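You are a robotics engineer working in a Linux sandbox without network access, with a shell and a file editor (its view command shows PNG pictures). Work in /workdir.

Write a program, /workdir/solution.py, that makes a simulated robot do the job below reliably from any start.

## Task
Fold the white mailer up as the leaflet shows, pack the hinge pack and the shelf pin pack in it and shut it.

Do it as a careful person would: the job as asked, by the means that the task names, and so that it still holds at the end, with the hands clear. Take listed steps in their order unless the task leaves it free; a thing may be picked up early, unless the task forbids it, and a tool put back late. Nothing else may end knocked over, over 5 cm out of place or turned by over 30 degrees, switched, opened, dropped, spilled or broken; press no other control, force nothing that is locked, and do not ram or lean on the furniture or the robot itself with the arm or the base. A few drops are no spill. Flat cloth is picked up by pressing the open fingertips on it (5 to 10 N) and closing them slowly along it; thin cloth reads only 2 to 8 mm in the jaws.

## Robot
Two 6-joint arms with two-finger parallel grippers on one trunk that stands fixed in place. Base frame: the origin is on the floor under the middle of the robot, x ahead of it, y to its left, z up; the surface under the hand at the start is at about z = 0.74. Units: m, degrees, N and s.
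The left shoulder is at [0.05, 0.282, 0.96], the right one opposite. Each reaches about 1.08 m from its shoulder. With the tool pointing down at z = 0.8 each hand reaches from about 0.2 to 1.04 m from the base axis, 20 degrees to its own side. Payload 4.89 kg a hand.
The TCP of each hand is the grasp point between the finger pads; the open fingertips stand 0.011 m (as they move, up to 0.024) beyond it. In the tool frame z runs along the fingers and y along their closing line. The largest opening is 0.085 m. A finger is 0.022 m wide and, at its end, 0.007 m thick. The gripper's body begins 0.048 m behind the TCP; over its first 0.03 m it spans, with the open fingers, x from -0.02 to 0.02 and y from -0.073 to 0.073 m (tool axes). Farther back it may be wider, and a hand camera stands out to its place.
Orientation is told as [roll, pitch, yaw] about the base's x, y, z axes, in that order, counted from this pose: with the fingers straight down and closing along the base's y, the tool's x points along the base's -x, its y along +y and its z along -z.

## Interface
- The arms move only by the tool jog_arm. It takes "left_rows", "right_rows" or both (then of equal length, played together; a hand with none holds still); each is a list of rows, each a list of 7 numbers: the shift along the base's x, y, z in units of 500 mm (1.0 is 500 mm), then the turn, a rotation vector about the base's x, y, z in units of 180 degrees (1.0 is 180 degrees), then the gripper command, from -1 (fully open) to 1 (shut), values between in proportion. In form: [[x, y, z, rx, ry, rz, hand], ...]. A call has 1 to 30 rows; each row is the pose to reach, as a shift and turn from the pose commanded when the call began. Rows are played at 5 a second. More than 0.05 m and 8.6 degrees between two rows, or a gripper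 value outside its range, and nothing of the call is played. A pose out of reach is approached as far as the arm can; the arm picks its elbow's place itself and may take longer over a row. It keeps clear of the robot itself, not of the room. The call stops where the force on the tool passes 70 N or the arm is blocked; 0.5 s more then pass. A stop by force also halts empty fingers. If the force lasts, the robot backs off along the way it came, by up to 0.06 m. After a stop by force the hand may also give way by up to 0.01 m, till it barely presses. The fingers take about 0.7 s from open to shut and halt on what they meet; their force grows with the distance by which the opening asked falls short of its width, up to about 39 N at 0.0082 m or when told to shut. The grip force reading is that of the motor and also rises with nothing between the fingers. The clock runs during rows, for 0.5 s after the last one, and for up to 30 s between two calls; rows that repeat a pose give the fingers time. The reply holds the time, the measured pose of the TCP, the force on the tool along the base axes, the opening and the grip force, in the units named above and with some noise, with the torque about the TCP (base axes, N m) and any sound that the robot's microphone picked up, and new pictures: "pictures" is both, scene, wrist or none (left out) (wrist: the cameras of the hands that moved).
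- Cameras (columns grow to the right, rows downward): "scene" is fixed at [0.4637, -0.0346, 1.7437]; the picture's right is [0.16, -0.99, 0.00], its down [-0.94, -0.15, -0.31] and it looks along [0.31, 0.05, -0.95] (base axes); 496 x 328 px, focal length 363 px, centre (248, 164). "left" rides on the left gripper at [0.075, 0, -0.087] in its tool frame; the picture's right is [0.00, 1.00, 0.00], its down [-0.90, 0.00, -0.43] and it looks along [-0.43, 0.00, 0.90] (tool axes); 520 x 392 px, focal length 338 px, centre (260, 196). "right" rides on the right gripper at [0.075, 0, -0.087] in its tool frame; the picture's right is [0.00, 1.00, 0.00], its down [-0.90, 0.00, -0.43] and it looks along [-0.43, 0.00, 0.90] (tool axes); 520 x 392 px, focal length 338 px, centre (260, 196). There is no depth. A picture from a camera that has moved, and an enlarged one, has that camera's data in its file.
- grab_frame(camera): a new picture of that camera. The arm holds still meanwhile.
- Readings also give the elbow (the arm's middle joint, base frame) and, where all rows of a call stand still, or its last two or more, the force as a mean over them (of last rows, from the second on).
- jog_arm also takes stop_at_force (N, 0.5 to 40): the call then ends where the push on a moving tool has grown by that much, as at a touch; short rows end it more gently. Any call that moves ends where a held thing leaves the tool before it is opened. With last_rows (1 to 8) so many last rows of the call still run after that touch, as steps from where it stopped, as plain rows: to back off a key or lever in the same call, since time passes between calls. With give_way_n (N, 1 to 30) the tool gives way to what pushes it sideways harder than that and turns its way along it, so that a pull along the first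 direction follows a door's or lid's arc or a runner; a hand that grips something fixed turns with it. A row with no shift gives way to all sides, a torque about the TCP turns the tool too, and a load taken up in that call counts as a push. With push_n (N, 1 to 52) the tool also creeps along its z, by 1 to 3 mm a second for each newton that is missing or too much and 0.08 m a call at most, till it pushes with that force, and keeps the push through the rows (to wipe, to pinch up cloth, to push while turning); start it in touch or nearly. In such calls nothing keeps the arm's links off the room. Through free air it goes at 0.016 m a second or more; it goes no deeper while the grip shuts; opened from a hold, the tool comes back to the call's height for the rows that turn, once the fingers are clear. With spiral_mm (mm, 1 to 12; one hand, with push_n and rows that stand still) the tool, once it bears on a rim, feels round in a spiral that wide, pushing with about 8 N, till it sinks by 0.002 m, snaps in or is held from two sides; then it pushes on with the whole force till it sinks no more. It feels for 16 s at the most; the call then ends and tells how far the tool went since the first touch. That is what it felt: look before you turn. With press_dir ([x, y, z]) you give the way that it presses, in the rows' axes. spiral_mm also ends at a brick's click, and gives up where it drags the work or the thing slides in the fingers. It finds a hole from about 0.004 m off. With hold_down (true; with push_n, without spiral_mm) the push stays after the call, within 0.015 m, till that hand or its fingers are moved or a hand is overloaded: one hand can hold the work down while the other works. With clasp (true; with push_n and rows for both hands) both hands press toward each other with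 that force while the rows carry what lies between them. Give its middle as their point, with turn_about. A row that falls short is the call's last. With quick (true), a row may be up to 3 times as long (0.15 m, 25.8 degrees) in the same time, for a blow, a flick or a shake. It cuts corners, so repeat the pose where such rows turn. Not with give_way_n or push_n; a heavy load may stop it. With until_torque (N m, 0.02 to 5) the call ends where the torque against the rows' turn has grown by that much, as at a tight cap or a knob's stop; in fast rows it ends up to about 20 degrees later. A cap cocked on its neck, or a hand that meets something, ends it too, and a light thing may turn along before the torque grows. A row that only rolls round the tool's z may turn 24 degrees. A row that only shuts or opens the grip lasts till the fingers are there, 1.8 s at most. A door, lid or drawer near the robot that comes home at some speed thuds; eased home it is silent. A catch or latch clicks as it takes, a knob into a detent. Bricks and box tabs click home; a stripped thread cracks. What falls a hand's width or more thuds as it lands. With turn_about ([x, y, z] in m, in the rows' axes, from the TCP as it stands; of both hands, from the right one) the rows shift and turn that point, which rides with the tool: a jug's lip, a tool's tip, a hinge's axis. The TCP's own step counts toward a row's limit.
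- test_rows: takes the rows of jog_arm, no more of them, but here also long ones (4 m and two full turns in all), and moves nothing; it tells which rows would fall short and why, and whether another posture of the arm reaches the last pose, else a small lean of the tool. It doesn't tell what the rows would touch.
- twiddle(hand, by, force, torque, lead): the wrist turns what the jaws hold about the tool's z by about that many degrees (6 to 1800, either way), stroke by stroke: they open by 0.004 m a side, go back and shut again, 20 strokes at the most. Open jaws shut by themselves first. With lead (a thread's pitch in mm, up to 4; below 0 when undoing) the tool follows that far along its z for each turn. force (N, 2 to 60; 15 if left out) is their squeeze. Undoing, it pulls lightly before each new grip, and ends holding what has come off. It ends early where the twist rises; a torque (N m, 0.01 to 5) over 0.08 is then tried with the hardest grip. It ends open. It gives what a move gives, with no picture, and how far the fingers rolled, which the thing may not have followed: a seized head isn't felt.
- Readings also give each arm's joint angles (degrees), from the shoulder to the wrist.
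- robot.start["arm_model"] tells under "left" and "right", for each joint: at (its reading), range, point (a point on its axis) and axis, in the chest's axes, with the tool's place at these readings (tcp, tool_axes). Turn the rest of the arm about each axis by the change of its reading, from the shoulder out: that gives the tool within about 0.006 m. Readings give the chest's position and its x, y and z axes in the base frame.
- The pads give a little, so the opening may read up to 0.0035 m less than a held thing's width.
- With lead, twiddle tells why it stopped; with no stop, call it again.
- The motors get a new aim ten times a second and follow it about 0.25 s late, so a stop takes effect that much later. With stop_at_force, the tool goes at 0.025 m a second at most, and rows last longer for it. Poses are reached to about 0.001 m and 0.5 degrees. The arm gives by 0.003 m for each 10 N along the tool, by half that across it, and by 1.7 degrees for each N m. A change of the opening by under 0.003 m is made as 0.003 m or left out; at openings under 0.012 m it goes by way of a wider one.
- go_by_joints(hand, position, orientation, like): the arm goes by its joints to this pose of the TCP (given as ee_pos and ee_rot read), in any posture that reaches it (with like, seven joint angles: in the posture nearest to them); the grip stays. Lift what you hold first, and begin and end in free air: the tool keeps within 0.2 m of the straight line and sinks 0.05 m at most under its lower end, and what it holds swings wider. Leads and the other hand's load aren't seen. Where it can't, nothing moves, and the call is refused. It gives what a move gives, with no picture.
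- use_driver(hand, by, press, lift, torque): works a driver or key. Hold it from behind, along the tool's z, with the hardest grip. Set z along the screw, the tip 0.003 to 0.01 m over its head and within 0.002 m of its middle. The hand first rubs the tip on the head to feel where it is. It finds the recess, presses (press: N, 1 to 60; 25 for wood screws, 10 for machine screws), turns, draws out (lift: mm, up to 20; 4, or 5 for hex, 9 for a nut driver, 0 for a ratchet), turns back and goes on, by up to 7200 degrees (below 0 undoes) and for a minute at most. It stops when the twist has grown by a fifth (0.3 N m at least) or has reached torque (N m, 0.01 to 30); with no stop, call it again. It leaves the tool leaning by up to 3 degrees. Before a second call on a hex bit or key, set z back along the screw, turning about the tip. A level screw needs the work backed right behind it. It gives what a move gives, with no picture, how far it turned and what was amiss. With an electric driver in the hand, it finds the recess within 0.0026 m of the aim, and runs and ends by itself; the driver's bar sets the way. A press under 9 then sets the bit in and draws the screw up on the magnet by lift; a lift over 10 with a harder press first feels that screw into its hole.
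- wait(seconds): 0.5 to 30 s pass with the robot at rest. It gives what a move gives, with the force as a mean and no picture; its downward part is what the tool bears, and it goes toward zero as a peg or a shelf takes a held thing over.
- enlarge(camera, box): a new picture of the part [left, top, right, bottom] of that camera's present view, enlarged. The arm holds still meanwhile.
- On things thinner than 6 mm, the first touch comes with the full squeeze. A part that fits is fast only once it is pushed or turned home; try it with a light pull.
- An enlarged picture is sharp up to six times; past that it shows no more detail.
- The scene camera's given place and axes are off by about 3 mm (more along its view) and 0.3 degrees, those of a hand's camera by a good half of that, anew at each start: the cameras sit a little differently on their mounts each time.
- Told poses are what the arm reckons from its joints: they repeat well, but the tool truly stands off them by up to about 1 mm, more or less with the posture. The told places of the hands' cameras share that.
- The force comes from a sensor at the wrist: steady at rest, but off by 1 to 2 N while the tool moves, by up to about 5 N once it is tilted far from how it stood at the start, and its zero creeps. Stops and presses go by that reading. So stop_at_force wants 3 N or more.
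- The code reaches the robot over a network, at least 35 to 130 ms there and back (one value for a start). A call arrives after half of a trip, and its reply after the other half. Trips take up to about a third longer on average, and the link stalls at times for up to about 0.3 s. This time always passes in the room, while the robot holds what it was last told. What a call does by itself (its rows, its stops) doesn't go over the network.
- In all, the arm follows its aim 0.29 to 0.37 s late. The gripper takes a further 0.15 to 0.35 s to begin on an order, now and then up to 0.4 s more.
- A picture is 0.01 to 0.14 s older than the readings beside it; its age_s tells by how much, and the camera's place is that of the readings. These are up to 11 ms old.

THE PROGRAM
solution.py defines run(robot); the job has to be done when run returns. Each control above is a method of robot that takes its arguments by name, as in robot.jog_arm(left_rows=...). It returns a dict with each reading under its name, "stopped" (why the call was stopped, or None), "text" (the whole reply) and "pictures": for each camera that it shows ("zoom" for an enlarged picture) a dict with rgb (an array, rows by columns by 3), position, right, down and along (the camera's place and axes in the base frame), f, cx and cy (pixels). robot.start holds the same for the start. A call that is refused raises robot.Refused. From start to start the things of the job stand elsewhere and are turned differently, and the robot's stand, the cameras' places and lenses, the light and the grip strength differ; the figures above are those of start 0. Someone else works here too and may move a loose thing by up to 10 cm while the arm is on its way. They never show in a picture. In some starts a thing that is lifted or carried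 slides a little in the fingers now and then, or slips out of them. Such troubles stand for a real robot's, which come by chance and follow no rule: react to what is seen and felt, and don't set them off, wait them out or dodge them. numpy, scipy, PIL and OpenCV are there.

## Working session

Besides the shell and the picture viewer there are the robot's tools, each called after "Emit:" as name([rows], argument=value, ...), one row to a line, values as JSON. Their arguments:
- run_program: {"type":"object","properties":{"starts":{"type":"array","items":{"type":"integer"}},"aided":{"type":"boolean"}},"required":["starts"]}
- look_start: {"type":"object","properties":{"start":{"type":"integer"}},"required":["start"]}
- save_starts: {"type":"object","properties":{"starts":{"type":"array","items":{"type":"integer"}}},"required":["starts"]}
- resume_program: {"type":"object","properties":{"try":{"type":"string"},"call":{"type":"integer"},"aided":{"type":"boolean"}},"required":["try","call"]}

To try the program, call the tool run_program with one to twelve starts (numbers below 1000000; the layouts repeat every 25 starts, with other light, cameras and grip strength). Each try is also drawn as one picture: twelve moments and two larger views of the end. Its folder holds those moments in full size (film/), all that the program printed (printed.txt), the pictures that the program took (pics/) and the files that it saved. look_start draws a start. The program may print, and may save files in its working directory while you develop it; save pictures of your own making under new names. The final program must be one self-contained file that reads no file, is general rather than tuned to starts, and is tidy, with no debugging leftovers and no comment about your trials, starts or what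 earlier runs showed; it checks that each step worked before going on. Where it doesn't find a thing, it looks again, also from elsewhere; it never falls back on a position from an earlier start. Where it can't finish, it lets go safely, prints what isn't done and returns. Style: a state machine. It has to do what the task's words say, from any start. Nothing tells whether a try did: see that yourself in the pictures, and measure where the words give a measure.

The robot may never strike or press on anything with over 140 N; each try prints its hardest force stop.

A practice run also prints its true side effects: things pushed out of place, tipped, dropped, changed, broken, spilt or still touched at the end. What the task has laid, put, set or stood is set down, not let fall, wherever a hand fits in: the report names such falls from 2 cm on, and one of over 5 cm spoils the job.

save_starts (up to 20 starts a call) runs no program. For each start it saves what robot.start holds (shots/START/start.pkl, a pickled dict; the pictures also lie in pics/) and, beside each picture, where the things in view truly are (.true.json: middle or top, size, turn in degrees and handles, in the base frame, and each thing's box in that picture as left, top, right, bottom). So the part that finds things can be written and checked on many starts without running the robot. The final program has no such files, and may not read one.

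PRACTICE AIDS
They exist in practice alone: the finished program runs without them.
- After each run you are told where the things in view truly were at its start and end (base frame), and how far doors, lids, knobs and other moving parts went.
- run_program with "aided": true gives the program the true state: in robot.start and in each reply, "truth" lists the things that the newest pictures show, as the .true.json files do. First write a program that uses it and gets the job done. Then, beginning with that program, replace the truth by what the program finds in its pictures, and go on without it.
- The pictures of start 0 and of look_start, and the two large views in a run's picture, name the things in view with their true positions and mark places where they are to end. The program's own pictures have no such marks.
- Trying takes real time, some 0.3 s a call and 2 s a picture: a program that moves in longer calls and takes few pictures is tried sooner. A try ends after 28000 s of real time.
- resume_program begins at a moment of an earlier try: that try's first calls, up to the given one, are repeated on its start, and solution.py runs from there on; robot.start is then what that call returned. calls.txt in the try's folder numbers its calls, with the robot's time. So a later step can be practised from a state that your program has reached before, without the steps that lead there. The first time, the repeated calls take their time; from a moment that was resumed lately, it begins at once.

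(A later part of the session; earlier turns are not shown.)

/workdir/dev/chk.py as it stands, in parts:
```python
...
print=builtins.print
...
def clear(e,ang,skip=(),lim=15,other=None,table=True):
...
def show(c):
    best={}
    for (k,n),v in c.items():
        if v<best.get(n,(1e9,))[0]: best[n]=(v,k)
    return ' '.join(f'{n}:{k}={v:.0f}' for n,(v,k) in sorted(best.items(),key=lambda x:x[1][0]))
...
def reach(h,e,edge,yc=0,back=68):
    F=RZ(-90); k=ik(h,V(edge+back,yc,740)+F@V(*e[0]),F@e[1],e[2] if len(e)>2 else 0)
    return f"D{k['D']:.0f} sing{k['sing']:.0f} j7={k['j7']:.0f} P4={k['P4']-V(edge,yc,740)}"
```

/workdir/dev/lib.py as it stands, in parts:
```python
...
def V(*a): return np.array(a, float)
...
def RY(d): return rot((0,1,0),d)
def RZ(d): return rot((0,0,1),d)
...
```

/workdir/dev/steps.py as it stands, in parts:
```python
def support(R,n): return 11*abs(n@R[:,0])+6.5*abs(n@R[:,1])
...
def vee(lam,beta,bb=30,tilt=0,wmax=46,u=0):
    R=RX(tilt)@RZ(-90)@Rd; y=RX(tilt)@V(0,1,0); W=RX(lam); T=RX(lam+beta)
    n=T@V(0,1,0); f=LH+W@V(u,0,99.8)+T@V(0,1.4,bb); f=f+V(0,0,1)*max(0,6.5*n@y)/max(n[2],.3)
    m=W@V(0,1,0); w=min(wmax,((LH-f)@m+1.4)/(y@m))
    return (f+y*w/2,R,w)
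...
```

```bash
cd /workdir; ls; ls dev; cat mk.sh lg.sh; cat dev/lib.py
```

```text
__pycache__
dev
geo.py
lg.sh
mk.sh
mont.py
pics
rect.py
rect2.py
runs
shots
solution.py
start0
tab.py
chk.py
e1.py
e10.py
e11.py
e12.py
e13.py
e14.py
e15.py
e16.py
e17.py
e18.py
e19.py
e2.py
e3.py
e4.py
e5.py
e6.py
e7.py
e8.py
e9.py
lib.py
model.py
steps.py
#!/bin/bash
cd /workdir; cat dev/lib.py dev/steps.py dev/$1.py > solution.py; python3 -m py_compile solution.py
#!/bin/bash
cd /workdir; d=$(ls -d runs/* | sort -V | tail -1); echo $d; f=$(find $d -name log.txt); cat $f
import numpy as np
from scipy.spatial.transform import Rotation as Rot
np.set_printoptions(precision=1, suppress=True, linewidth=200)
import builtins
def print(*a):
    with open('log.txt','a') as f: builtins.print(*a,file=f)
R0 = np.diag([-1.0, 1.0, -1.0])
HANDS = ('left', 'right')
def V(*a): return np.array(a, float)
def unit(v): v=np.asarray(v,float); return v/np.linalg.norm(v)
def rot(axis, deg): return Rot.from_rotvec(unit(axis)*np.radians(deg)).as_matrix()
def RX(d): return rot((1,0,0),d)
def RY(d): return rot((0,1,0),d)
def RZ(d): return rot((0,0,1),d)
def tipd(w):
    s = w/114.3-0.087
    return 24.0-57.15*(0.9962-np.sqrt(1-s*s))*13/13.8
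def tool(z, y):
    z=unit(z); y=np.asarray(y,float); y=unit(y-z*(y@z)); return np.column_stack([np.cross(y,z),y,z])

class Bot:
    """mm everywhere."""
    def __init__(s, robot):
        s.r=robot; s.last=robot.start; s.truth={}; s.n=0
        s.note(robot.start)
        s.cmd={}
        for h in HANDS:
            p,R=s.meas(h); s.cmd[h]=[p,R,s.last[h+'_gripper_width']*1000]
            if s.last[h+'_finger_force']>10 or s.cmd[h][2]<2: s.cmd[h][2]=0
        s.F=np.eye(3); s.o=np.zeros(3)
    def note(s,r):
        if 'left_ee_pos' in r: s.last=r
        for t in r.get('truth',[]): s.truth[t['name'].replace('white mailer','').strip()]=t
        s.seen=[t['name'].replace('white mailer','').strip() for t in r.get('truth',[])]
    def call(s,name,**k):
        r=getattr(s.r,name)(**k); s.n+=1; s.note(r)
        x={k:v for k,v in r.items() if not k.startswith(('left','right','chest')) and k not in ('clock','stopped','text','pictures','truth')}
        for l in r.get('text','').split('\n'):
            if any(w in l for w in ('heard',)): print('HEARD',s.n,l)
        return r
    def meas(s,h):
        return V(*s.last[h+'_ee_pos'])*1000, Rot.from_euler('xyz',s.last[h+'_ee_rot'],degrees=True).as_matrix()@R0
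    def sync(s,h):
        s.cmd[h][:2]=s.meas(h)
    def frame(s):
        t=s.truth['']; a=t['yaw']; 
        s.o=V(*t['centre'])*1000; s.o[2]=740; s.F=RZ(a)
    def tip(s,h):
        p,R=s.meas(h); return s.F.T@(p+R[:,2]*tipd(s.last[h+'_gripper_width']*1000)-s.o)
    def cur(s,h):
        p,R,w=s.cmd[h]; return s.F.T@(p+R[:,2]*tipd(w)-s.o), s.F.T@R, w
    def force(s,h): return s.F.T@V(*s.last[h+'_contact_force'])
    def rows(s,h,way,speed,rs=40):
        """way: list of (tip, R, w[, speed]) in the work frame; None keeps."""
        p,R,w=s.cur(h); out=[]
        for e in way:
            e=list(e)+[None]*(4-len(e))
            p1=p if e[0] is None else V(*e[0]); R1=R if e[1] is None else e[1]; w1=w if e[2] is None else e[2]; sp=e[3] or speed
            rv=Rot.from_matrix(R1@R.T).as_rotvec()
            n=max(1,int(np.ceil(max((np.linalg.norm(p1-p)+np.linalg.norm(rv)*24)/(sp/5),np.degrees(np.linalg.norm(rv))/(rs/5),abs(w1-w)/25)-1e-6)))
            for i in range(1,n+1):
                t=i/n; Ri=s.F@Rot.from_rotvec(rv*t).as_matrix()@R; wi=w+(w1-w)*t
                out.append((s.o+s.F@(p+(p1-p)*t)-Ri[:,2]*tipd(wi),Ri,wi))
            p,R,w=p1,R1,w1
        return out
    def enc(s,h,rows):
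        p,R,_=s.cmd[h]
        return [[*map(float,(q-p)/500),*map(float,Rot.from_matrix(Q@R.T).as_rotvec()/np.pi),float(np.clip(1-2*w/85,-1,1))] for q,Q,w in rows]
    def go(s,left=None,right=None,speed=200,rs=40,**k):
        rr={h:s.rows(h,w,speed,rs) for h,w in (('left',left),('right',right)) if w}
        n=max(map(len,rr.values()))
        for h in rr: rr[h]+= [rr[h][-1]]*(n-len(rr[h]))
        i=0
        while i<n:
            j=min(n,i+30)
            for h in rr:
                while j>i+1 and max(Rot.from_matrix(x[1]@s.cmd[h][1].T).magnitude() for x in rr[h][i:j])>2.9: j-=1
            kk=dict(k)
            if j<n: kk.pop('pictures',None)
            r=s.call('jog_arm',**{h+'_rows':s.enc(h,rr[h][i:j]) for h in rr},**kk)
            for h in rr: s.cmd[h]=list(rr[h][j-1])
            if r['stopped'] and 'left the tool' in r['stopped']:
                print('(left the tool)',s.n)
                import re; i+=int(re.search(r'row (\d+)',r['stopped']).group(1))
                for h in rr: s.sync(h)
                i=min(i,n-1); continue
            if r['stopped']:
                if 'stop_at_force' not in k: print('STOP',s.n,r['stopped'])
                for h in rr: s.sync(h)
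                return r
            if 'push_n' not in k and any(np.linalg.norm(s.meas(h)[0]-s.cmd[h][0])>22 for h in rr):
                print('SHORT',s.n,j-i,r['text'][:0],r['text'][-200:]); s.say(); raise SystemExit
            if 'push_n' in k:
                for h in rr: s.sync(h)
            i=j
        return r
    def one(s,h,way,**k): return s.go(**{h:way},**k)
    def ang(s):
        short=lambda n:''.join(x[0] for x in n.split()) if n!='lid' else 'lid'
        t=s.truth['']
        if '' not in s.seen and 'back wall' in s.seen: t=dict(t,centre=V(*s.truth['back wall']['centre'])-s.F@V(0,.0515,0),tilt='bw')
        elif '' not in s.seen and 'front wall' in s.seen: t=dict(t,centre=V(*s.truth['front wall']['centre'])+s.F@V(0,.0515,0),tilt='fw')
        elif '' not in s.seen: t=dict(t,tilt='stale')
        return ' '.join(f"{short(n)}={s.truth[n]['now']:.0f}" for n in sorted(s.seen) if 'now' in s.truth[n] and abs(s.truth[n]['now'])>0.4)+f" @{','.join(f'{x:.0f}' for x in s.F.T@(V(*t['centre'])*1000-s.o))} y{t['yaw']:.0f}"+(f" tilt {t['tilt']}" if t['tilt'] else '')
    def say(s,tag='',hs=HANDS):
        f=lambda v:','.join(f'{x:.1f}' for x in v)
        print(f"[{s.n}] {tag}",*[f"{h[0]}:{f(s.tip(h))} F {f(s.force(h))}"+(f" w{s.last[h+'_gripper_width']*1000:.1f}" if s.last[h+'_gripper_width']>0 else '') for h in ([hs] if isinstance(hs,str) else hs)],'|',s.ang())
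Rd=tool((0,0,-1),(-1,0,0))
STILL=[(None,)]
def low(R,w=0): return abs(R[2,0])*11+abs(R[2,1])*(6.5+w/2)
def pol(th,r): return r*np.cos(np.radians(th)), r*np.sin(np.radians(th))
def lean(tilt,az,yaw=0): return RZ(az+90)@RX(tilt)@RZ(yaw-az-90)@Rd
def wrap(a): return (a+180)%360-180
def press(b,h,u,v,R,n):
    b.one(h,[((u,v,2.8+low(R)+3),R,0)],speed=120)
    b.one(h,STILL*5,push_n=n,hold_down=True,press_dir=[0,0,-1])
def off(b,h,d=(0,0,15)):
    b.one(h,[(b.cur(h)[0]+V(*d),)]+STILL*2); b.sync(h)
def hand_of(s): return 'right' if s>0 else 'left'
```

```bash
cd /workdir; cat dev/steps.py; cat dev/e19.py; cat dev/e10.py
```

```text
def support(R,n): return 11*abs(n@R[:,0])+6.5*abs(n@R[:,1])
def behind(c,n,R,out=None,over=0):
    a=-R[:,2]; extra=over*max(0,n@a)/max(a@out,0.3) if over else 0
    return (c-n*(support(R,n)+extra+1.4),R,0)
def lid_pose(th,az=0):
    R=lean(np.interp(th,[25,60,120],[58,45,30]),np.interp(th,[25,70],[az,0]),-90)
    t=np.radians(th); rho=np.interp(th,[115,145],[175,140]); u=np.interp(th,[115,145],[64,45])
    return behind(V(u,51.5+rho*np.cos(t),1.4+rho*np.sin(t)),V(0,-np.sin(t),np.cos(t)),R,V(1,0,0),19)
def wall_pose(th):
    R=lean(np.interp(th,[30,60,110],[48,38,24]),np.interp(th,[30,60,110],[-135,-145,-180]))
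    t=np.radians(th); d=V(0,-np.cos(t),np.sin(t))
    return behind(V(-26,-51.5,1.4)+d*np.interp(th,[60,120],[38,42]),V(0,np.sin(t),np.cos(t)),R,d,10)
def ear_pose(s,f,phi,tilt):
    """s side, f -1 front / +1 back; tilt: outward lean of its wall"""
    R=RY(45*s)@Rd; t=np.radians(phi); W=RX(-f*tilt)
    d=W@V(s*np.cos(t),-f*np.sin(t),0); m=W@V(s*np.sin(t),f*np.cos(t),0)
    return behind(V(s*94.9,f*51.5,1.4)+W@V(0,0,16)+d*34,-m,R)
def back_wall(b):
    b.frame()
    Rh=lean(65,-97,-7); Rs=lean(35,-125); p,Rp,_=lid_pose(14); z=low(Rp)+3
    b.go(left=[((-25,-92,60),Rs,0),((-25,-92,2.8+low(Rs)+3),)],right=[((110,228,100),Rp,0),((110,228,z),)])
    b.one('left',[((-25,-92,2.8+low(Rs)-8),)]+STILL,speed=20); b.say('seesaw')
    b.one('right',[((64,228,z),)])
    b.one('left',[((-25,-92,2.8+low(Rs)+6),None,None,60),((-15,-70,40),),((0,-24,40),Rh)]); b.say('rest')
    press(b,'left',0,-24,Rh,22)
    b.one('right',[lid_pose(t) for t in (20,30,45,60,75,90,105,120,130,140,146)],speed=150)
    b.call('wait',seconds=6); b.say('held')
    b.one('right',[lid_pose(t) for t in (130,115,100,85,72)]+[(lid_pose(72)[0]+V(70,0,20),)],speed=200); b.say('released')
    off(b,'left')
def front_wall(b):
    b.frame()
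    Rp=RY(28)@Rd; p,Rw,_=wall_pose(0); p=p-V(0,0,4)
    b.go(left=[((-30,-70,45),Rw),((-30,-125,35),),((p[0],-125,p[2]),),(p,)],right=[((170,120,200),),((170,10,190),Rp),((40,15,60),)]); b.say('ready')
    press(b,'right',30,20,Rp,22); b.say('hold')
    b.one('left',[wall_pose(t) for t in (0,15,30,45,60,75,90,105,120,130,136,142)],speed=70)
    b.call('wait',seconds=6); b.say('held')
    b.one('left',[wall_pose(t) for t in (130,115,100,85,70)]+[(wall_pose(70)[0]+V(0,-5,35),)],speed=100); b.say('released')
    off(b,'right',(10,0,20))
def pinch(b,s,shift=0):
    """the hand of side s takes the front wall"""
    b.frame(); h=hand_of(s); o=hand_of(-s)
    Rg=lean(20,90-90*s,90*s)
    b.go(**{h:[((60*s,-58,110),Rg,30),((45*s,-58,70),)],o:[((-110*s,min(b.cur(o)[0][1],0),110),)]})
    b.one(h,[((30*s,-56,26),),(None,None,0),(None,),(None,),((30*s,-51.5,26),)],speed=100)
    b.one(h,[((30*s,-51.5+shift,26),),((30*s,-51.5+shift,24.5),),(None,)],speed=100); b.say('pinched'); b.frame()
def unpinch(b,s):
    h=hand_of(s); p=b.cur(h)[0]
    b.one(h,[(p+V(0,0,1.5),),(None,None,30),(None,),(p+V(20*s,0,55),),(p+V(80*s,0,85),None,0)])
def ears(b,s):
    h=hand_of(s)
    for f in (1,-1):
        tl=90-b.truth['back wall']['now'] if f>0 else 0
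        p,R,_=ear_pose(s,f,-12,tl); c=b.cur(h)[0]
        b.one(h,([((185*s,0,90),R,0)] if f>0 else [])+[((185*s,10*f,30),R),((185*s,p[1],p[2]),),(p,)])
        b.one(h,[ear_pose(s,f,t,tl) for t in range(0,166,15)],speed=100)
        b.call('wait',seconds=2); b.say('held',h)
        b.one(h,[ear_pose(s,f,t,tl) for t in (145,125,105,85)]+[(ear_pose(s,f,85,tl)[0]+V(40*s,0,5),)],speed=120)
    b.one(h,[((185*s,-20,80),)]); b.say('ears done')


def about(p,R,c,Q): return (c+Q@(V(*p)-c),Q@R)
def square(b,s):
    h=hand_of(s); b.frame(); R=RX(30)@Rd; u=94.9*s
    b.one(h,[((140*s,-20,90),R,26),((u,-18,75),),((u,11,27),None,None,80),(None,),(None,None,0)]+STILL*3,pictures='wrist'); b.say('ears gripped')
    b.one(h,[((u,9,14),),((u,5,2),),((u,4.5,-4),)]+STILL*3,speed=15); b.say('ears down')
    p=b.tip(h); b.one(h,[((u,4.5,p[2]-1),)]+STILL); b.say('relaxed')
    unpinch(b,-s); b.say('front free')
def side(b,s,roll_at=100):
    h=hand_of(s); o=hand_of(-s); M=V(s,1,1); v=-5
    def R(t,f=0): return RY(t*s)@RX(f)@Rd
    def up(al):
        t=np.radians(al); d=V(np.cos(t),0,np.sin(t)); n=V(-np.sin(t),0,np.cos(t))
        return behind(M*(V(98.3,v,1.4)+92*d),M*n,R(np.interp(al,[20,100],[48,25])),M*d,19)
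    def over(ph):
        t=np.radians(ph); d=V(-np.sin(t),0,np.cos(t)); n=V(-np.cos(t),0,-np.sin(t))
        return behind(M*(V(98.3-4*ph/90,v+20*ph/80,54.4)+39*d),M*n,R(np.interp(ph,[10,70],[25,0]),np.interp(ph,[10,80],[0,48])))
    b.sync(o); p0,R0_,_=b.cur(o); piv=M*V(-roll_at,0,0); Q=RY(-11*s)
    b.go(**{o:[(piv+Q@(p0+V(0,0,2)-piv),Q@R0_)],h:[(M*V(200,v,110),R(48),0),(M*V(240,v,60),),(M*V(240,v,14),)]}); b.say('rolled')
    b.one(h,[(M*V(188,v,14),)])
    b.go(**{o:[(p0,R0_)],h:[up(25)]},speed=60); b.say('down')
    b.one(h,[up(a) for a in (40,55,70,85,100)],speed=100); b.say('up',h)
    b.one(h,[over(a) for a in (20,35,50,65,80)],speed=60); b.say('over',h)
    def jaws(L,T,z,sp=None): return (M*V((L+T)/2,np.interp(z,[30,60],[26,15]),z),R(0,48),T-L,sp)
    p=b.cur(h)[0]; L=s*p[0]; z=p[2]
    b.one(h,[jaws(L,L+52,z)]+STILL,speed=14,pictures='wrist'); b.say('open',h)
    b.one(h,[jaws(L,L+52,47,40),jaws(60,103,33,25),jaws(64,102,22,25)]); b.say('down',h)
    b.one(h,[jaws(84,101,24,15),(M*V(94.9,26,26),None,0,10)]+STILL*3); b.say('pinch',h)
    b.one(h,[(M*V(94.9,26,3),None,0,20)]+STILL*2); b.say('pushed',h)
    b.one(h,[(None,None,20)]+STILL*2); b.say('opened',h)
    b.one(h,[(M*V(94.9,26,3),None,None,15)]+STILL*2); b.say('pushed',h)
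    b.one(h,[(M*V(94.9,26,25),None,26,40)]); b.say('off',h)
def take_side(b,s):
    h=hand_of(s); o=hand_of(-s)
    b.one(h,[((94.9*s,15,25),),(None,None,0)]+STILL*3)
    b.sync(o); p=b.cur(o)[0]
    b.one(o,[(None,None,26),(None,),(p+V(0,-30,60),),(p+V(-60*s,-30,95),None,0)]); b.say('swapped')

LH=V(0,51.5,54.2)
def wing_pose(s,g,dl):
    t=np.radians(g); R=RY(50*s)@RX(np.interp(g,[90,165],[0,12]))@Rd; W=RX(dl)
    d=W@V(s*np.cos(t),-np.sin(t),0); m=W@V(s*np.sin(t),np.cos(t),0)
    return behind(LH+W@V(87.1*s,0,52)+33*d,-m,R)
def wing(b,s):
    h=hand_of(s); b.frame()
    P=lambda g: wing_pose(s,g,10*np.cos(np.radians(g))*np.clip(g/20,0,1))
    p,R,_=P(-15)
    b.one(h,[((175*s,0,115),R,0),((175*s,p[1],p[2]),),(p,)])
    for gs in ((0,15,30,45),(60,75,90,105),(120,135,150,165)):
        b.one(h,[P(g) for g in gs],speed=100,pictures='wrist' if gs[0]==0 else 'none'); b.say(f'wing {gs[-1]}',h)
    b.call('wait',seconds=5); b.say('held',h)
    b.one(h,[P(g) for g in (145,125,105,85)]+[(P(85)[0]+V(50*s,0,5),)],speed=100); b.say('wing done',h)
def top_press(b,s):
    h=hand_of(s); b.frame(); R=RY(15*s)@RZ(90*s)@Rd
    b.one(h,[((130*s,-12,95),R,50),((103.6*s,-12,64),)])
    b.one(h,[((103.6*s,-12,43),)]+STILL,speed=25); b.say('top held')
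def tuck_pose(lam,beta,r=24,u=-40,out=22):
    W=RX(lam); T=RX(lam+beta)
    return (LH+W@V(u,0,99.8)+T@V(0,0,r),T@RY(-out)@RZ(-90)@Rd)
def tuck(b):
    h='left'; lam=b.truth['lid']['now']+b.truth['back wall']['now']-90
    p,R=tuck_pose(lam,0)
    b.one(h,[((-150,0,230),R,40),(p-R[:,2]*55,),(p,None,None,100),(None,None,0)]+STILL*3,pictures='wrist'); b.say('tuck gripped')
    for be in (((0,15),(0,30),(-3,45),(-8,60)),((-15,75),(-22,90),(-30,105),(-38,118))):
        b.one(h,[tuck_pose(*x) for x in be],speed=100); b.say(f'tuck {be[-1]}')
    b.call('wait',seconds=3)
    b.one(h,[tuck_pose(*x) for x in ((-25,100),(-10,85),(5,72),(12,66),(5,66))]+[(None,None,30),(None,)],speed=100); b.say('tuck free')
    p,R,_=b.cur(h); b.one(h,[(p-R[:,2]*45,)])

def vee(lam,beta,bb=30,tilt=0,wmax=46,u=0):
    R=RX(tilt)@RZ(-90)@Rd; y=RX(tilt)@V(0,1,0); W=RX(lam); T=RX(lam+beta)
    n=T@V(0,1,0); f=LH+W@V(u,0,99.8)+T@V(0,1.4,bb); f=f+V(0,0,1)*max(0,6.5*n@y)/max(n[2],.3)
    m=W@V(0,1,0); w=min(wmax,((LH-f)@m+1.4)/(y@m))
    return (f+y*w/2,R,w)
def on_lid(lam,a,w,tilt=0,u=0):
    return (LH+RX(lam)@V(u,1.4,99.8-a)-RX(tilt)@V(0,w/2,0),RX(tilt)@RZ(-90)@Rd,w)
def backstop(b):
    R=RX(-14)@RY(52)@Rd
    b.one('right',[((170,0,110),None,0),((170,100,90),R),((0,100,34),),((0,52.9+support(R,V(0,1,0))+0.5,34),None,None,60)]); b.say('backstop')
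def shut(b):
    h='left'
    e=vee(-10,55)
    b.one(h,[((-30,-20,235),e[1],46),(e[0]+V(0,0,15),),e+(80,)],pictures='both'); b.say('above',h)
    for st in (((0,65),(10,72),(20,75)),((30,75),(40,75),(50,76))):
        b.one(h,[vee(*x) for x in st]+STILL,speed=60); b.say(f'{st[-1]}')
    for x in ((50,92,29,8),(50,111,28,16),(58,111,27,22),(64,110,25,25),(71,105,23,25)):
        e=vee(*x); b.one(h,[e]+STILL,speed=25); b.say(f'{x} {e[0]} {e[2]:.0f}')
    b.one(h,[on_lid(73,25,40)]+STILL,speed=25); b.say('in')
    for l in (80,86,90,93):
        b.one(h,[on_lid(l,20,40)]+STILL,speed=25); b.say(f'{l}')
    b.one(h,[(b.cur(h)[0]+V(0,0,25),)]+STILL*3,speed=25,pictures='both'); b.say('lifted')
def run(robot):
    b=Bot(robot); b.o=V(658,-5,740); b.F=RZ(-93); b.truth.setdefault('',dict(centre=[.658,-.005,.742],yaw=-93,tilt=0))
    if '' in b.seen: b.frame()
    print(b.o)
    backstop(b); shut(b)
def drag(b,edge,yc):
    b.F=np.eye(3); b.o=V(0,0,740)
    R={'left':RX(-22)@RY(-12)@R0,'right':RX(22)@RY(-12)@R0}
    for k in range(10):
        t=b.truth['']; a=t['yaw']; C=V(*t['centre'][:2],0)*1000+RZ(a)@V(0,45,0)
        d=V(edge+68+45,yc,0)-C; da=wrap(-90-a)
        print('drag',b.n,b.last['clock'],d,da)
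        if abs(da)<=2 and abs(d[0])<4 and abs(d[1])<25: break
        g=min(1/0.45,120/max(abs(da),1)); turn=g*da; d=d/0.55; d*=min(1,90/np.linalg.norm(d))
        def P(h,f): return C+d*(f-0.22)+RZ(turn*(f-0.5))@V(0,90 if h=='left' else -90,0)
        b.go(**{h:[(P(h,0)+V(0,0,25),R[h],0),(P(h,0)+V(0,0,3+low(R[h])+2),)] for h in HANDS})
        b.go(**{h:STILL*4 for h in HANDS},push_n=6,press_dir=[0,0,-1])
        z={h:V(0,0,b.cur(h)[0][2]) for h in HANDS}; m=int(abs(turn)/12)+2
        b.go(**{h:[(P(h,i/m)+z[h],) for i in range(1,m+1)]+STILL for h in HANDS},speed=100,push_n=6,press_dir=[0,0,-1])
        b.go(**{h:[(b.cur(h)[0]+V(0,0,20),)] for h in HANDS})
def lid_pose(th):
    tilt=np.interp(th,[14,30,60,90,120,142],[58,55,50,45,35,30]); R=lean(tilt,np.interp(th,[14,60],[-12,0]),180)
    t=np.radians(th); n=V(0,-np.sin(t),np.cos(t)); a=-R[:,2]
    off=11*abs(n@R[:,0])+6.5*abs(n@R[:,1])+max(0,n@a)*21/a[0]+1.4
    return (V(110,51.5+115*np.cos(t),1.4+115*np.sin(t))-off*n,R,0)
def run(robot):
    b=Bot(robot); edge=550
    drag(b,edge,0)
    b.frame(); ve=edge-b.o[0]; print('edge at v',ve)
    Rh=lean(62,-97); p,Rp,_=lid_pose(14); z=low(Rp)+3
    b.go(left=[((-25,-92,60),Rh,0),((-25,-92,2.8+low(Rh)+3),)],right=[((165,165,100),Rp,0),((165,165,z),)]); b.say('ready')
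    b.one('left',[((-25,-92,2.8+low(Rh)-7),)]+STILL*2,speed=20,pictures='scene'); b.say('seesaw')
    b.one('right',[((110,168,z),)]); b.say('under')
    b.one('left',[((-25,-92,2.8+low(Rh)+6),),((-15,-70,40),),((0,-20,40),)],speed=60); b.say('rest')
    press(b,'left',0,-20,Rh,22); b.say('hold')
    for ths in ((20,30),(45,60),(75,90),(105,120),(132,138),(141,),(144,)):
        b.one('right',[lid_pose(t) for t in ths],speed=100); b.say(f'arc {ths}')
    b.call('wait',seconds=7); b.say('held')
    b.one('right',[lid_pose(t) for t in (130,115,100,85,70)]+[(lid_pose(70)[0]+V(60,0,30),)],speed=150); b.say('released')
```

```bash
cd /workdir; cat dev/model.py; cat dev/chk.py; cat /tmp/c.py
```

```text
CARD = 2.8
def mirror(half): return half+[(-u,v) for u,v in half[::-1]]
def make_panels():
    P={'base':(None,None,None,mirror([(98.3,-51.5),(98.3,51.5)])),
       'fw':('base',(0,-51.5),(0,-1),mirror([(5.5,-95.2),(9.5,-99.1),(11,-104.6),(96,-104.6),(96,-51.5)])+[(0,-93.6)]),
       'bw':('base',(0,51.5),(0,1),mirror([(96,51.5),(96,105.0)])),
       'lid':('bw',(0,104.3),(0,1),mirror([(88.1,104.3),(88.1,205.1)])),
       'tf':('lid',(0,204.1),(0,1),mirror([(82.8,204.1),(82.8,230),(81.1,238.4),(76.4,245.6),(69.2,250.3),(60.8,252)]))}
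    ear=[(94.9,55),(138.7,55),(142.7,59),(142.7,86.8),(117.7,101.3),(94.9,103)]
    for n,s in (('l',-1),('r',1)):
        f=lambda pts:[(s*u,v) for u,v in pts]
        P[n+'fe']=('fw',(s*94.9,0),(s,0),f([(u,-v) for u,v in ear]))
        P[n+'be']=('bw',(s*94.9,0),(s,0),f(ear))
        P[n+'ow']=('base',(s*98.3,0),(s,0),f([(98.3,-53.2),(152.6,-53.2),(152.6,53.2),(98.3,53.2)]))
        P[n+'wt']=(n+'ow',(s*151.3,0),(s,0),f([(151.3,-49.2),(158.1,-48.9),(158.1,48.9),(151.3,49.2)]))
        P[n+'iw']=(n+'wt',(s*158.1,0),(s,0),f([(158.1,-48.9),(209.7,-45.9),(209.7,-10),(212.7,-8),(212.7,8),(209.7,10),(209.7,45.9),(158.1,48.9)]))
        P[n+'lw']=('lid',(s*87.1,0),(s,0),f([(87.1,107.7),(96,109),(103,112.5),(110,118),(117,127),(124,137),(131.3,150),(131.3,182.7),(87.1,197.7)]))
    return P
PANELS=make_panels()
def placed(ang):
    """name -> (R, t): flat coordinates to box frame."""
    T={'base':(np.eye(3),np.zeros(3))}
    for n,(par,p,d,_) in PANELS.items():
        if par:
            Q=rot((d[1],-d[0],0),ang.get(n,0)); c=V(*p,CARD/2); R,t=T[par]
            T[n]=(R@Q,R@(c-Q@c)+t)
    return T
import builtins,cv2
exec(open('/workdir/dev/lib.py').read()); exec(open('/workdir/dev/model.py').read())
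print=builtins.print
def prism(poly,hx,step=4):
    """poly in (y,s); s = distance back from the tip. surface points in tool axes, origin at tip"""
    pts=[]; poly=np.array(poly,float)
    for a,b in zip(poly,np.roll(poly,-1,0)):
        for t in np.linspace(0,1,int(np.linalg.norm(b-a)/step)+2):
            q=a+(b-a)*t
            for x in np.linspace(-hx,hx,int(2*hx/step/1.5)+2): pts.append((x,q[0],-q[1]))
    return np.array(pts)
def hand(w):
    h=w/2; o=24-tipd(w); parts={}
    fy=h+7.7; phi=np.arcsin((fy-13.2)/57.5)+0.096
    cy,cs=30.6+31.8*np.cos(0.67-phi),107.7-31.8*np.sin(0.67-phi)-o
    for n,s in (('+',1),('-',-1)):
        m=lambda p:[(s*y,z) for y,z in p]
        parts['pad'+n]=prism(m([(h,0),(h+6.5,0),(h+7,5),(h+11,12),(h+14,37),(h,37.5)]),11,2.5)
        parts['link'+n]=np.vstack([prism(m([(h+2,38),(h+14,37),(h+31,47),(cy+6,cs-3),(cy+5,cs+5),(38,112-o),(20,100-o)]),13.5),
                                   prism(m([(h+2,41),(h+13,41),(19,102-o),(7,102-o)]),19.5)])
    parts['palm']=prism([(-20,72-o),(20,72-o),(42,102-o),(-42,102-o)],20)
    a=np.linspace(0,2*np.pi,30)
    parts['body']=np.array([(r*np.cos(t)*k,r*np.sin(t),-(s-o)) for s,r,k in [(102,42,.75),(110,42,.85),(120,42,.9),(135,40,.95),(150,38,1),(165,38,1),(180,40,1),(200,42,1),(220,45,1),(240,45,1),(260,58,1),(290,58,1),(320,58,1)] for t in a])
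    c=prism([(-21,-3),(21,-3),(21,25),(-21,25)],18)@RY(-25.5).T+V(75,0,-111+o)
    parts['cam']=np.vstack([c,prism([(-12,128-o),(12,128-o),(12,140-o),(-12,140-o)],18)+V(52,0,0)])
    return parts
def world(e): 
    p,R,w=e[:3]; return {k:q@R.T+V(*p) for k,q in hand(w).items()}
def polyd(q,poly):
    poly=np.array(poly,float); a=poly; b=np.roll(poly,-1,0); d=b-a
    t=np.clip(((q[:,None,:2]-a)*d).sum(2)/(d*d).sum(1),0,1)
    e=np.linalg.norm(q[:,None,:2]-a-t[...,None]*d,axis=2).min(1)
    ins=(((a[:,1]>q[:,1:2])!=(b[:,1]>q[:,1:2]))&(q[:,:1]<a[:,0]+(q[:,1:2]-a[:,1])*d[:,0]/np.where(d[:,1]==0,1e-9,d[:,1]))).sum(1)%2==1
    return np.hypot(np.where(ins,0,e),np.maximum(abs(q[:,2]-1.4)-1.4,0))
def clear(e,ang,skip=(),lim=15,other=None,table=True):
    W=world(e); T=placed(ang); out={}
    for k,q in W.items():
        if table and not k.startswith('pad'): out[k,'table']=q[:,2].min()
        for n,(R,t) in T.items():
            if k.startswith('pad') and n in skip: continue
            l=(q-t)@R; near=abs(l[:,2])<lim+3
            if near.any(): out[k,n]=polyd(l[near],PANELS[n][3]).min()
    if other is not None:
        from scipy.spatial import cKDTree
        out['hand','other']=cKDTree(np.vstack(list(world(other).values()))).query(np.vstack(list(W.values())))[0].min()
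    return {k:v for k,v in out.items() if v<lim or k[1]=='other'}
def show(c):
    best={}
    for (k,n),v in c.items():
        if v<best.get(n,(1e9,))[0]: best[n]=(v,k)
    return ' '.join(f'{n}:{k}={v:.0f}' for n,(v,k) in sorted(best.items(),key=lambda x:x[1][0]))
def draw(hands,ang,name='pics/a.png',s=1.3):
    ims=[]
    for ax in ((V(1,0,0),V(0,0,1)),(V(0,1,0),V(0,0,1)),(V(1,0,0),V(0,1,0))):
        im=np.full((520,620,3),255,np.uint8); f=lambda q:np.c_[310+s*q@ax[0],(480 if ax[1][2] else 300)-s*q@ax[1]].astype(np.int32)
        for e,col in zip(hands,((200,0,0),(0,0,200),(0,150,0))):
            for q in world(e).values():
                for p in f(q): cv2.circle(im,tuple(map(int,p)),0,col)
        for n,(R,t) in placed(ang).items(): cv2.polylines(im,[f(np.array([(u,v,1.4) for u,v in PANELS[n][3]])@R.T+t)],True,(0,0,0))
        ims.append(im)
    cv2.imwrite(name,np.hstack(ims))
Rd=tool((0,0,-1),(-1,0,0))
def ik(h,tip,R,w=0):
    """base frame; returns dict with elbow angle, wrist points"""
    s=1 if h=='left' else -1; o=V(60,420*s,960)
    P5=tip-R[:,2]*(242+tipd(w)); d=P5-o; r=np.hypot(*d[:2])
    az=np.arctan2(d[1],d[0])+s*np.arcsin(min(1,133.3/r))
    f=V(np.cos(az),np.sin(az),0); n=V(-f[1],f[0],0)
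    c=np.cross(R[:,2],n); sing=np.degrees(np.arcsin(min(1,np.linalg.norm(c)))); a5=unit(c)
    P4=P5-99.7*a5; e=P4-o; D=np.hypot(e@f,e[2])
    el=np.degrees(np.arccos(np.clip((D*D-425**2-392**2)/(2*425*392),-1,1)))
    j7=np.degrees(np.arctan2(np.cross(-a5,R[:,0])@-R[:,2],-a5@R[:,0]))
    return dict(D=D,el=el,sing=sing,j7=j7,P4=P4,P5=P5,P3=P4+s*n*127)
def reach(h,e,edge,yc=0,back=68):
    F=RZ(-90); k=ik(h,V(edge+back,yc,740)+F@V(*e[0]),F@e[1],e[2] if len(e)>2 else 0)
    return f"D{k['D']:.0f} sing{k['sing']:.0f} j7={k['j7']:.0f} P4={k['P4']-V(edge,yc,740)}"
exec(open('/workdir/dev/chk.py').read()); exec(open('/workdir/dev/steps.py').read())
A=dict(fw=90,bw=90,lfe=90,rfe=90,lbe=90,rbe=90,low=90,row=90,lwt=90,rwt=90,liw=90,riw=90,rlw=93,llw=93)
R=RX(-14)@RY(52)@Rd; H=((0,52.9+support(R,V(0,1,0))+0.5,34),R,0)
for x in ((0,65),(20,75),(50,76),(50,92,29,8),(50,111,28,16),(58,111,27,22),(64,110,25,25),(71,105,23,25)):
    e=vee(*x); an={**A,'lid':x[0],'tf':x[1]}
    print('vee',x,e[0],round(e[2]),show(clear(e,an,other=H)),'| holder',show(clear(H,an)),reach('left',e,700,back=100))
print(reach('right',H,700,back=100))
```

```bash
cd /workdir; cat > /tmp/c.py <<'E'
exec(open('/workdir/dev/chk.py').read()); exec(open('/workdir/dev/steps.py').read())
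A=dict(fw=90,bw=90,lfe=90,rfe=90,lbe=90,rbe=90,low=90,row=90,lwt=90,rwt=90,liw=90,riw=90,rlw=93,llw=93)
for name,R,u in (('a',RZ(25)@RY(55)@RZ(180)@Rd,20),('b',RZ(25)@RY(55)@RZ(90)@Rd,20),('c',RZ(25)@RY(55)@RZ(-90)@Rd,20),('d',RZ(30)@RY(50)@RZ(90)@Rd,10)):
  H=((u,52.9+support(R,V(0,1,0))+0.5,30),R,0)
  print(name,H[0],[reach('right',H,e,back=100) for e in (480,700)])
  for x in ((-10,55),(0,65),(20,75),(50,76),(71,105,23,25)):
    e=vee(*x); an={**A,'lid':x[0],'tf':x[1]}
    print('  vee',x,e[0],round(e[2]),show(clear(e,an,other=H)),'| holder',show(clear(H,an)))
E
python3 /tmp/c.py
```

```text
a (20, np.float64(64.94501085469282), 30) ['D604 sing39 j7=-149 P4=[ 167.3 -226.6  225. ]', 'D821 sing40 j7=-147 P4=[ 168.2 -224.3  227.4]']
  vee (-10, 55) [  0.   62.  181.2] 27 tf:pad-=0 other:hand=63 | holder bw:pad-=0 lid:link-=1 rlw:palm=9
  vee (0, 65) [  0.   38.9 171. ] 28 tf:pad-=0 other:hand=61 | holder bw:pad-=0 lid:link-=5
  vee (20, 75) [  0.    3.3 146.8] 32 lid:pad+=0 tf:pad-=0 other:hand=64 | holder bw:pad-=0 lid:pad-=7
  vee (50, 76) [  0.  -27.  101.8] 46 lid:pad+=0 tf:pad-=0 other:hand=62 | holder bw:pad-=0 lid:pad-=8
  vee (71, 105, 23, 25) [  0.  -30.2  71.1] 35 lid:pad+=0 tf:pad-=0 fw:pad-=7 other:hand=76 | holder bw:pad-=0 lid:pad-=8
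b (20, np.float64(61.957443257305364), 30) ['D601 sing39 j7=121 P4=[ 164.3 -226.6  224.9]', 'D818 sing40 j7=123 P4=[ 165.2 -224.3  227.3]']
  vee (-10, 55) [  0.   62.  181.2] 27 tf:pad-=0 other:hand=93 | holder bw:link+=0 lid:link+=0 riw:link+=0 rlw:link+=0 rwt:link+=0 row:link+=2 rbe:link+=3 table:cam=14
  vee (0, 65) [  0.   38.9 171. ] 28 tf:pad-=0 other:hand=93 | holder bw:link+=0 lid:link+=0 riw:link+=0 rlw:link+=0 rwt:link+=0 row:link+=2 rbe:link+=3 table:cam=14
  vee (20, 75) [  0.    3.3 146.8] 32 lid:pad+=0 tf:pad-=0 other:hand=91 | holder bw:link+=0 lid:link+=0 riw:link+=0 rlw:link+=0 rwt:link+=0 row:link+=2 rbe:link+=3 table:cam=14
  vee (50, 76) [  0.  -27.  101.8] 46 lid:pad+=0 tf:pad-=0 other:hand=74 | holder bw:link+=0 lid:link+=0 riw:link+=0 rwt:link+=0 rlw:link+=0 row:link+=2 rbe:link+=3 table:cam=14
  vee (71, 105, 23, 25) [  0.  -30.2  71.1] 35 lid:pad+=0 tf:pad-=0 fw:pad-=7 other:hand=73 | holder bw:link+=0 lid:link+=0 riw:link+=0 rwt:link+=0 rlw:link+=2 row:link+=2 rbe:link+=3 table:cam=14
c (20, np.float64(61.95744325730537), 30) ['D601 sing39 j7=-59 P4=[ 164.3 -226.6  224.9]', 'D818 sing40 j7=-57 P4=[ 165.2 -224.3  227.3]']
  vee (-10, 55) [  0.   62.  181.2] 27 tf:pad-=0 other:hand=36 | holder bw:link-=0 lid:link-=0 riw:link-=0 rlw:link-=0 tf:cam=0 rwt:link-=0 row:link-=2 rbe:link-=3
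  vee (0, 65) [  0.   38.9 171. ] 28 tf:pad-=0 other:hand=41 | holder bw:link-=0 lid:link-=0 riw:link-=0 rlw:link-=0 rwt:link-=0 row:link-=2 rbe:link-=3 tf:cam=7
  vee (20, 75) [  0.    3.3 146.8] 32 lid:pad+=0 tf:pad-=0 other:hand=51 | holder bw:link-=0 lid:link-=0 riw:link-=0 rlw:link-=0 rwt:link-=0 row:link-=2 rbe:link-=3
  vee (50, 76) [  0.  -27.  101.8] 46 lid:pad+=0 tf:pad-=0 other:hand=50 | holder bw:link-=0 lid:link-=0 riw:link-=0 rwt:link-=0 rlw:link-=0 row:link-=2 rbe:link-=3
  vee (71, 105, 23, 25) [  0.  -30.2  71.1] 35 lid:pad+=0 tf:pad-=0 fw:pad-=7 other:hand=73 | holder bw:link-=0 lid:link-=0 riw:link-=0 rwt:link-=0 rlw:link-=2 row:link-=2 rbe:link-=3
d (10, np.float64(62.56449697787481), 30) ['D620 sing45 j7=122 P4=[ 174.2 -199.5  241.3]', 'D835 sing45 j7=124 P4=[ 175.1 -196.3  244.1]']
  vee (-10, 55) [  0.   62.  181.2] 27 tf:pad-=0 other:hand=74 | holder lid:link+=0 rlw:link+=0 bw:pad+=0 rwt:link+=9 riw:link+=10 row:link+=12 rbe:link+=13
  vee (0, 65) [  0.   38.9 171. ] 28 tf:pad-=0 other:hand=76 | holder lid:link+=0 rlw:link+=0 bw:pad+=0 rwt:link+=9 riw:link+=10 row:link+=12 rbe:link+=13
  vee (20, 75) [  0.    3.3 146.8] 32 lid:pad+=0 tf:pad-=0 other:hand=82 | holder lid:link+=0 bw:pad+=0 rlw:link+=1 rwt:link+=9 riw:link+=10 row:link+=12 rbe:link+=13
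  vee (50, 76) [  0.  -27.  101.8] 46 lid:pad+=0 tf:pad-=0 other:hand=68 | holder bw:pad+=0 lid:link+=3 rlw:link+=7 rwt:link+=9 riw:link+=10 row:link+=12 rbe:link+=13
  vee (71, 105, 23, 25) [  0.  -30.2  71.1] 35 lid:pad+=0 tf:pad-=0 fw:pad-=7 other:hand=70 | holder bw:pad+=0 lid:link+=3 rlw:link+=8 rwt:link+=9 riw:link+=10 row:link+=12 rbe:link+=13
```

```bash
cd /workdir; ls runs/036_start5 runs/036_start5/film; cat runs/036_start5/log.txt | cut -c1-260; tail -22 runs/036_start5/calls.txt | cut -c1-150
```

```text
runs/036_start5:
calls.txt
film
film.png
log.txt
pics
printed.txt
solution.py

runs/036_start5/film:
00_221s.png
01_234s.png
02_247s.png
03_261s.png
04_276s.png
05_278s.png
06_278s.png
07_296s.png
08_310s.png
09_314s.png
10_327s.png
11_327s.png
[2] tuck gripped l:-39.9,57.0,177.2 F -0.8,-0.7,0.8 w3.0 r:29.8,-51.3,25.2 F 0.1,1.0,4.2 w3.0 | bw=89 fw=90 liw=85 llw=96 lid=-2 rbe=89 rfe=89 riw=86 rlw=95 row=90 rwt=93 @0,0,2 y-93
[3] tuck (-8, 60) l:-40.2,45.1,168.4 F -2.0,-4.2,-0.2 w3.3 r:29.3,-50.7,25.2 F -1.4,2.7,3.9 w3.0 | bw=88 fw=90 llw=96 lwt=94 lid=-3 rbe=89 rfe=89 riw=86 rlw=95 row=90 rwt=93 tf=56 @-0,1,1 y-93
[4] tuck (-38, 118) l:-40.1,88.2,141.8 F -1.4,-1.2,5.2 w3.0 r:29.4,-50.3,25.2 F -2.5,4.0,3.1 w3.0 | bw=85 fw=90 llw=96 lwt=94 lid=-28 rbe=89 rfe=89 riw=86 rlw=95 row=90 rwt=93 tf=114 @-0,1,1 y-93
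[6] tuck free l:-40.8,20.4,161.2 F -3.0,-0.8,-2.0 w30.0 r:30.0,-51.4,25.2 F -1.2,0.7,3.2 w3.0 | bw=91 fw=90 llw=96 lwt=94 rbe=89 rfe=89 riw=86 rlw=95 row=90 rwt=93 tf=64 @0,0,1 y-93
[10] top held l:-58.2,-19.6,174.9 F -1.2,-0.6,-0.9 w30.0 r:103.5,-11.0,53.7 F -0.1,-2.8,25.5 w52.5 | bw=91 fw=90 llw=96 lwt=94 lid=-1 rbe=90 rfe=90 riw=86 rlw=93 row=90 rwt=93 tf=63 @0,0,2 y-93
[11] behind l:9.7,29.5,128.3 F -0.6,-0.0,0.8 w72.5 | bw=91 fw=90 llw=96 lwt=94 lid=-1 rbe=90 rfe=90 riw=86 rlw=93 row=90 rwt=93 tf=63 @0,0,2 y-93
[12] 30 l:9.5,-19.7,121.0 F -1.6,2.8,1.9 w73.3 r:103.8,-11.1,53.5 F 1.0,-2.4,25.1 w52.2 | fw=90 lid=24 rfe=90 rlw=93 row=90 rwt=93 tf=53 @-1,-3,2 y-91
[13] 50 l:9.9,-41.0,104.9 F -0.6,2.8,2.6 w73.3 r:103.6,-11.2,53.5 F 0.2,-2.3,25.3 w52.2 | fw=90 lid=44 rfe=90 rlw=93 row=90 rwt=93 tf=53 @-1,-3,1 y-91
[14] bent l:9.4,-12.6,112.6 F -7.2,-7.3,29.9 w59.6 r:103.4,-11.5,53.5 F -0.1,-1.7,23.9 w52.2 | fw=90 lid=37 rfe=90 rlw=93 row=90 rwt=93 tf=81 @-1,-3,1 y-91
[ 10.  -15.6  85.4] 46.485506980351154
[15] 56 l:9.4,-13.1,106.2 F -7.3,-5.8,34.0 w61.1 r:103.4,-11.5,53.5 F -0.1,-1.6,23.7 w52.2 | fw=90 lid=39 rfe=90 rlw=93 row=90 rwt=93 tf=85 @0,-3,1 y-91
[ 10.  -15.9  77.9] 51.658766485651135
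[16] 62 l:9.9,-11.4,99.1 F -7.8,-2.7,35.3 w61.1 r:103.4,-11.4,53.5 F -0.4,-1.5,23.6 w52.2 | fw=90 lid=36 rfe=90 rlw=93 row=90 rwt=93 tf=96 @0,-3,1 y-91
[ 10.  -16.4  71.9] 55.57386204382626
[17] 68 l:10.0,-16.6,76.6 F -1.3,-0.9,8.2 w58.5 r:103.5,-11.0,53.4 F 0.1,-1.5,23.9 w52.2 | fw=90 lid=58 rfe=90 rlw=93 row=90 rwt=93 tf=109 @0,-3,1 y-91
[18] 75 l:9.8,-29.7,70.1 F -1.1,4.2,3.3 w70.3 r:103.5,-10.9,53.4 F -0.1,-2.0,24.6 w52.2 | fw=90 lid=68 rfe=90 rlw=93 row=90 rwt=93 tf=66 @0,-3,1 y-91
[19] 82 l:9.9,-31.7,64.8 F -0.9,1.9,3.1 w70.3 r:103.5,-10.9,53.3 F 0.1,-1.8,24.6 w52.2 | fw=90 lid=76 rfe=90 rlw=93 row=90 rwt=93 tf=64 @0,-3,1 y-91
[20] 88 l:9.9,-32.6,59.4 F -1.0,1.0,3.9 w70.3 r:103.6,-10.9,53.3 F -0.1,-1.7,24.8 w52.2 | fw=90 lid=83 rfe=90 rlw=93 row=90 rwt=93 tf=64 @0,-3,1 y-91
[21] 92 l:9.8,-32.6,58.3 F 0.1,1.2,7.5 w70.7 r:103.6,-10.9,53.3 F 0.2,-2.0,24.4 w52.2 | fw=90 lid=84 rfe=90 rlw=93 row=90 rwt=93 tf=58 @0,-3,1 y-91
[22] lifted l:9.7,-33.6,79.1 F -0.6,0.3,0.3 w69.6 r:103.6,-10.9,53.4 F -0.0,-1.9,24.6 w52.2 | bw=91 fw=90 lid=64 rfe=90 rlw=93 row=90 rwt=93 tf=58 @0,-3,1 y-91
114 278.5 s grab_frame
115 284.4 s jog_arm
116 286.9 s jog_arm
117 288.4 s jog_arm
118 292.0 s wait
119 295.7 s jog_arm
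120 296.9 s jog_arm
121 300.0 s jog_arm
122 301.5 s jog_arm
123 304.1 s jog_arm
124 308.3 s jog_arm
125 309.8 s jog_arm
126 310.9 s jog_arm
127 314.3 s jog_arm
128 315.8 s jog_arm
129 317.3 s jog_arm
130 318.7 s jog_arm
131 321.1 s jog_arm
132 322.4 s jog_arm
133 323.7 s jog_arm
134 324.9 s jog_arm
135 327.2 s jog_arm
```

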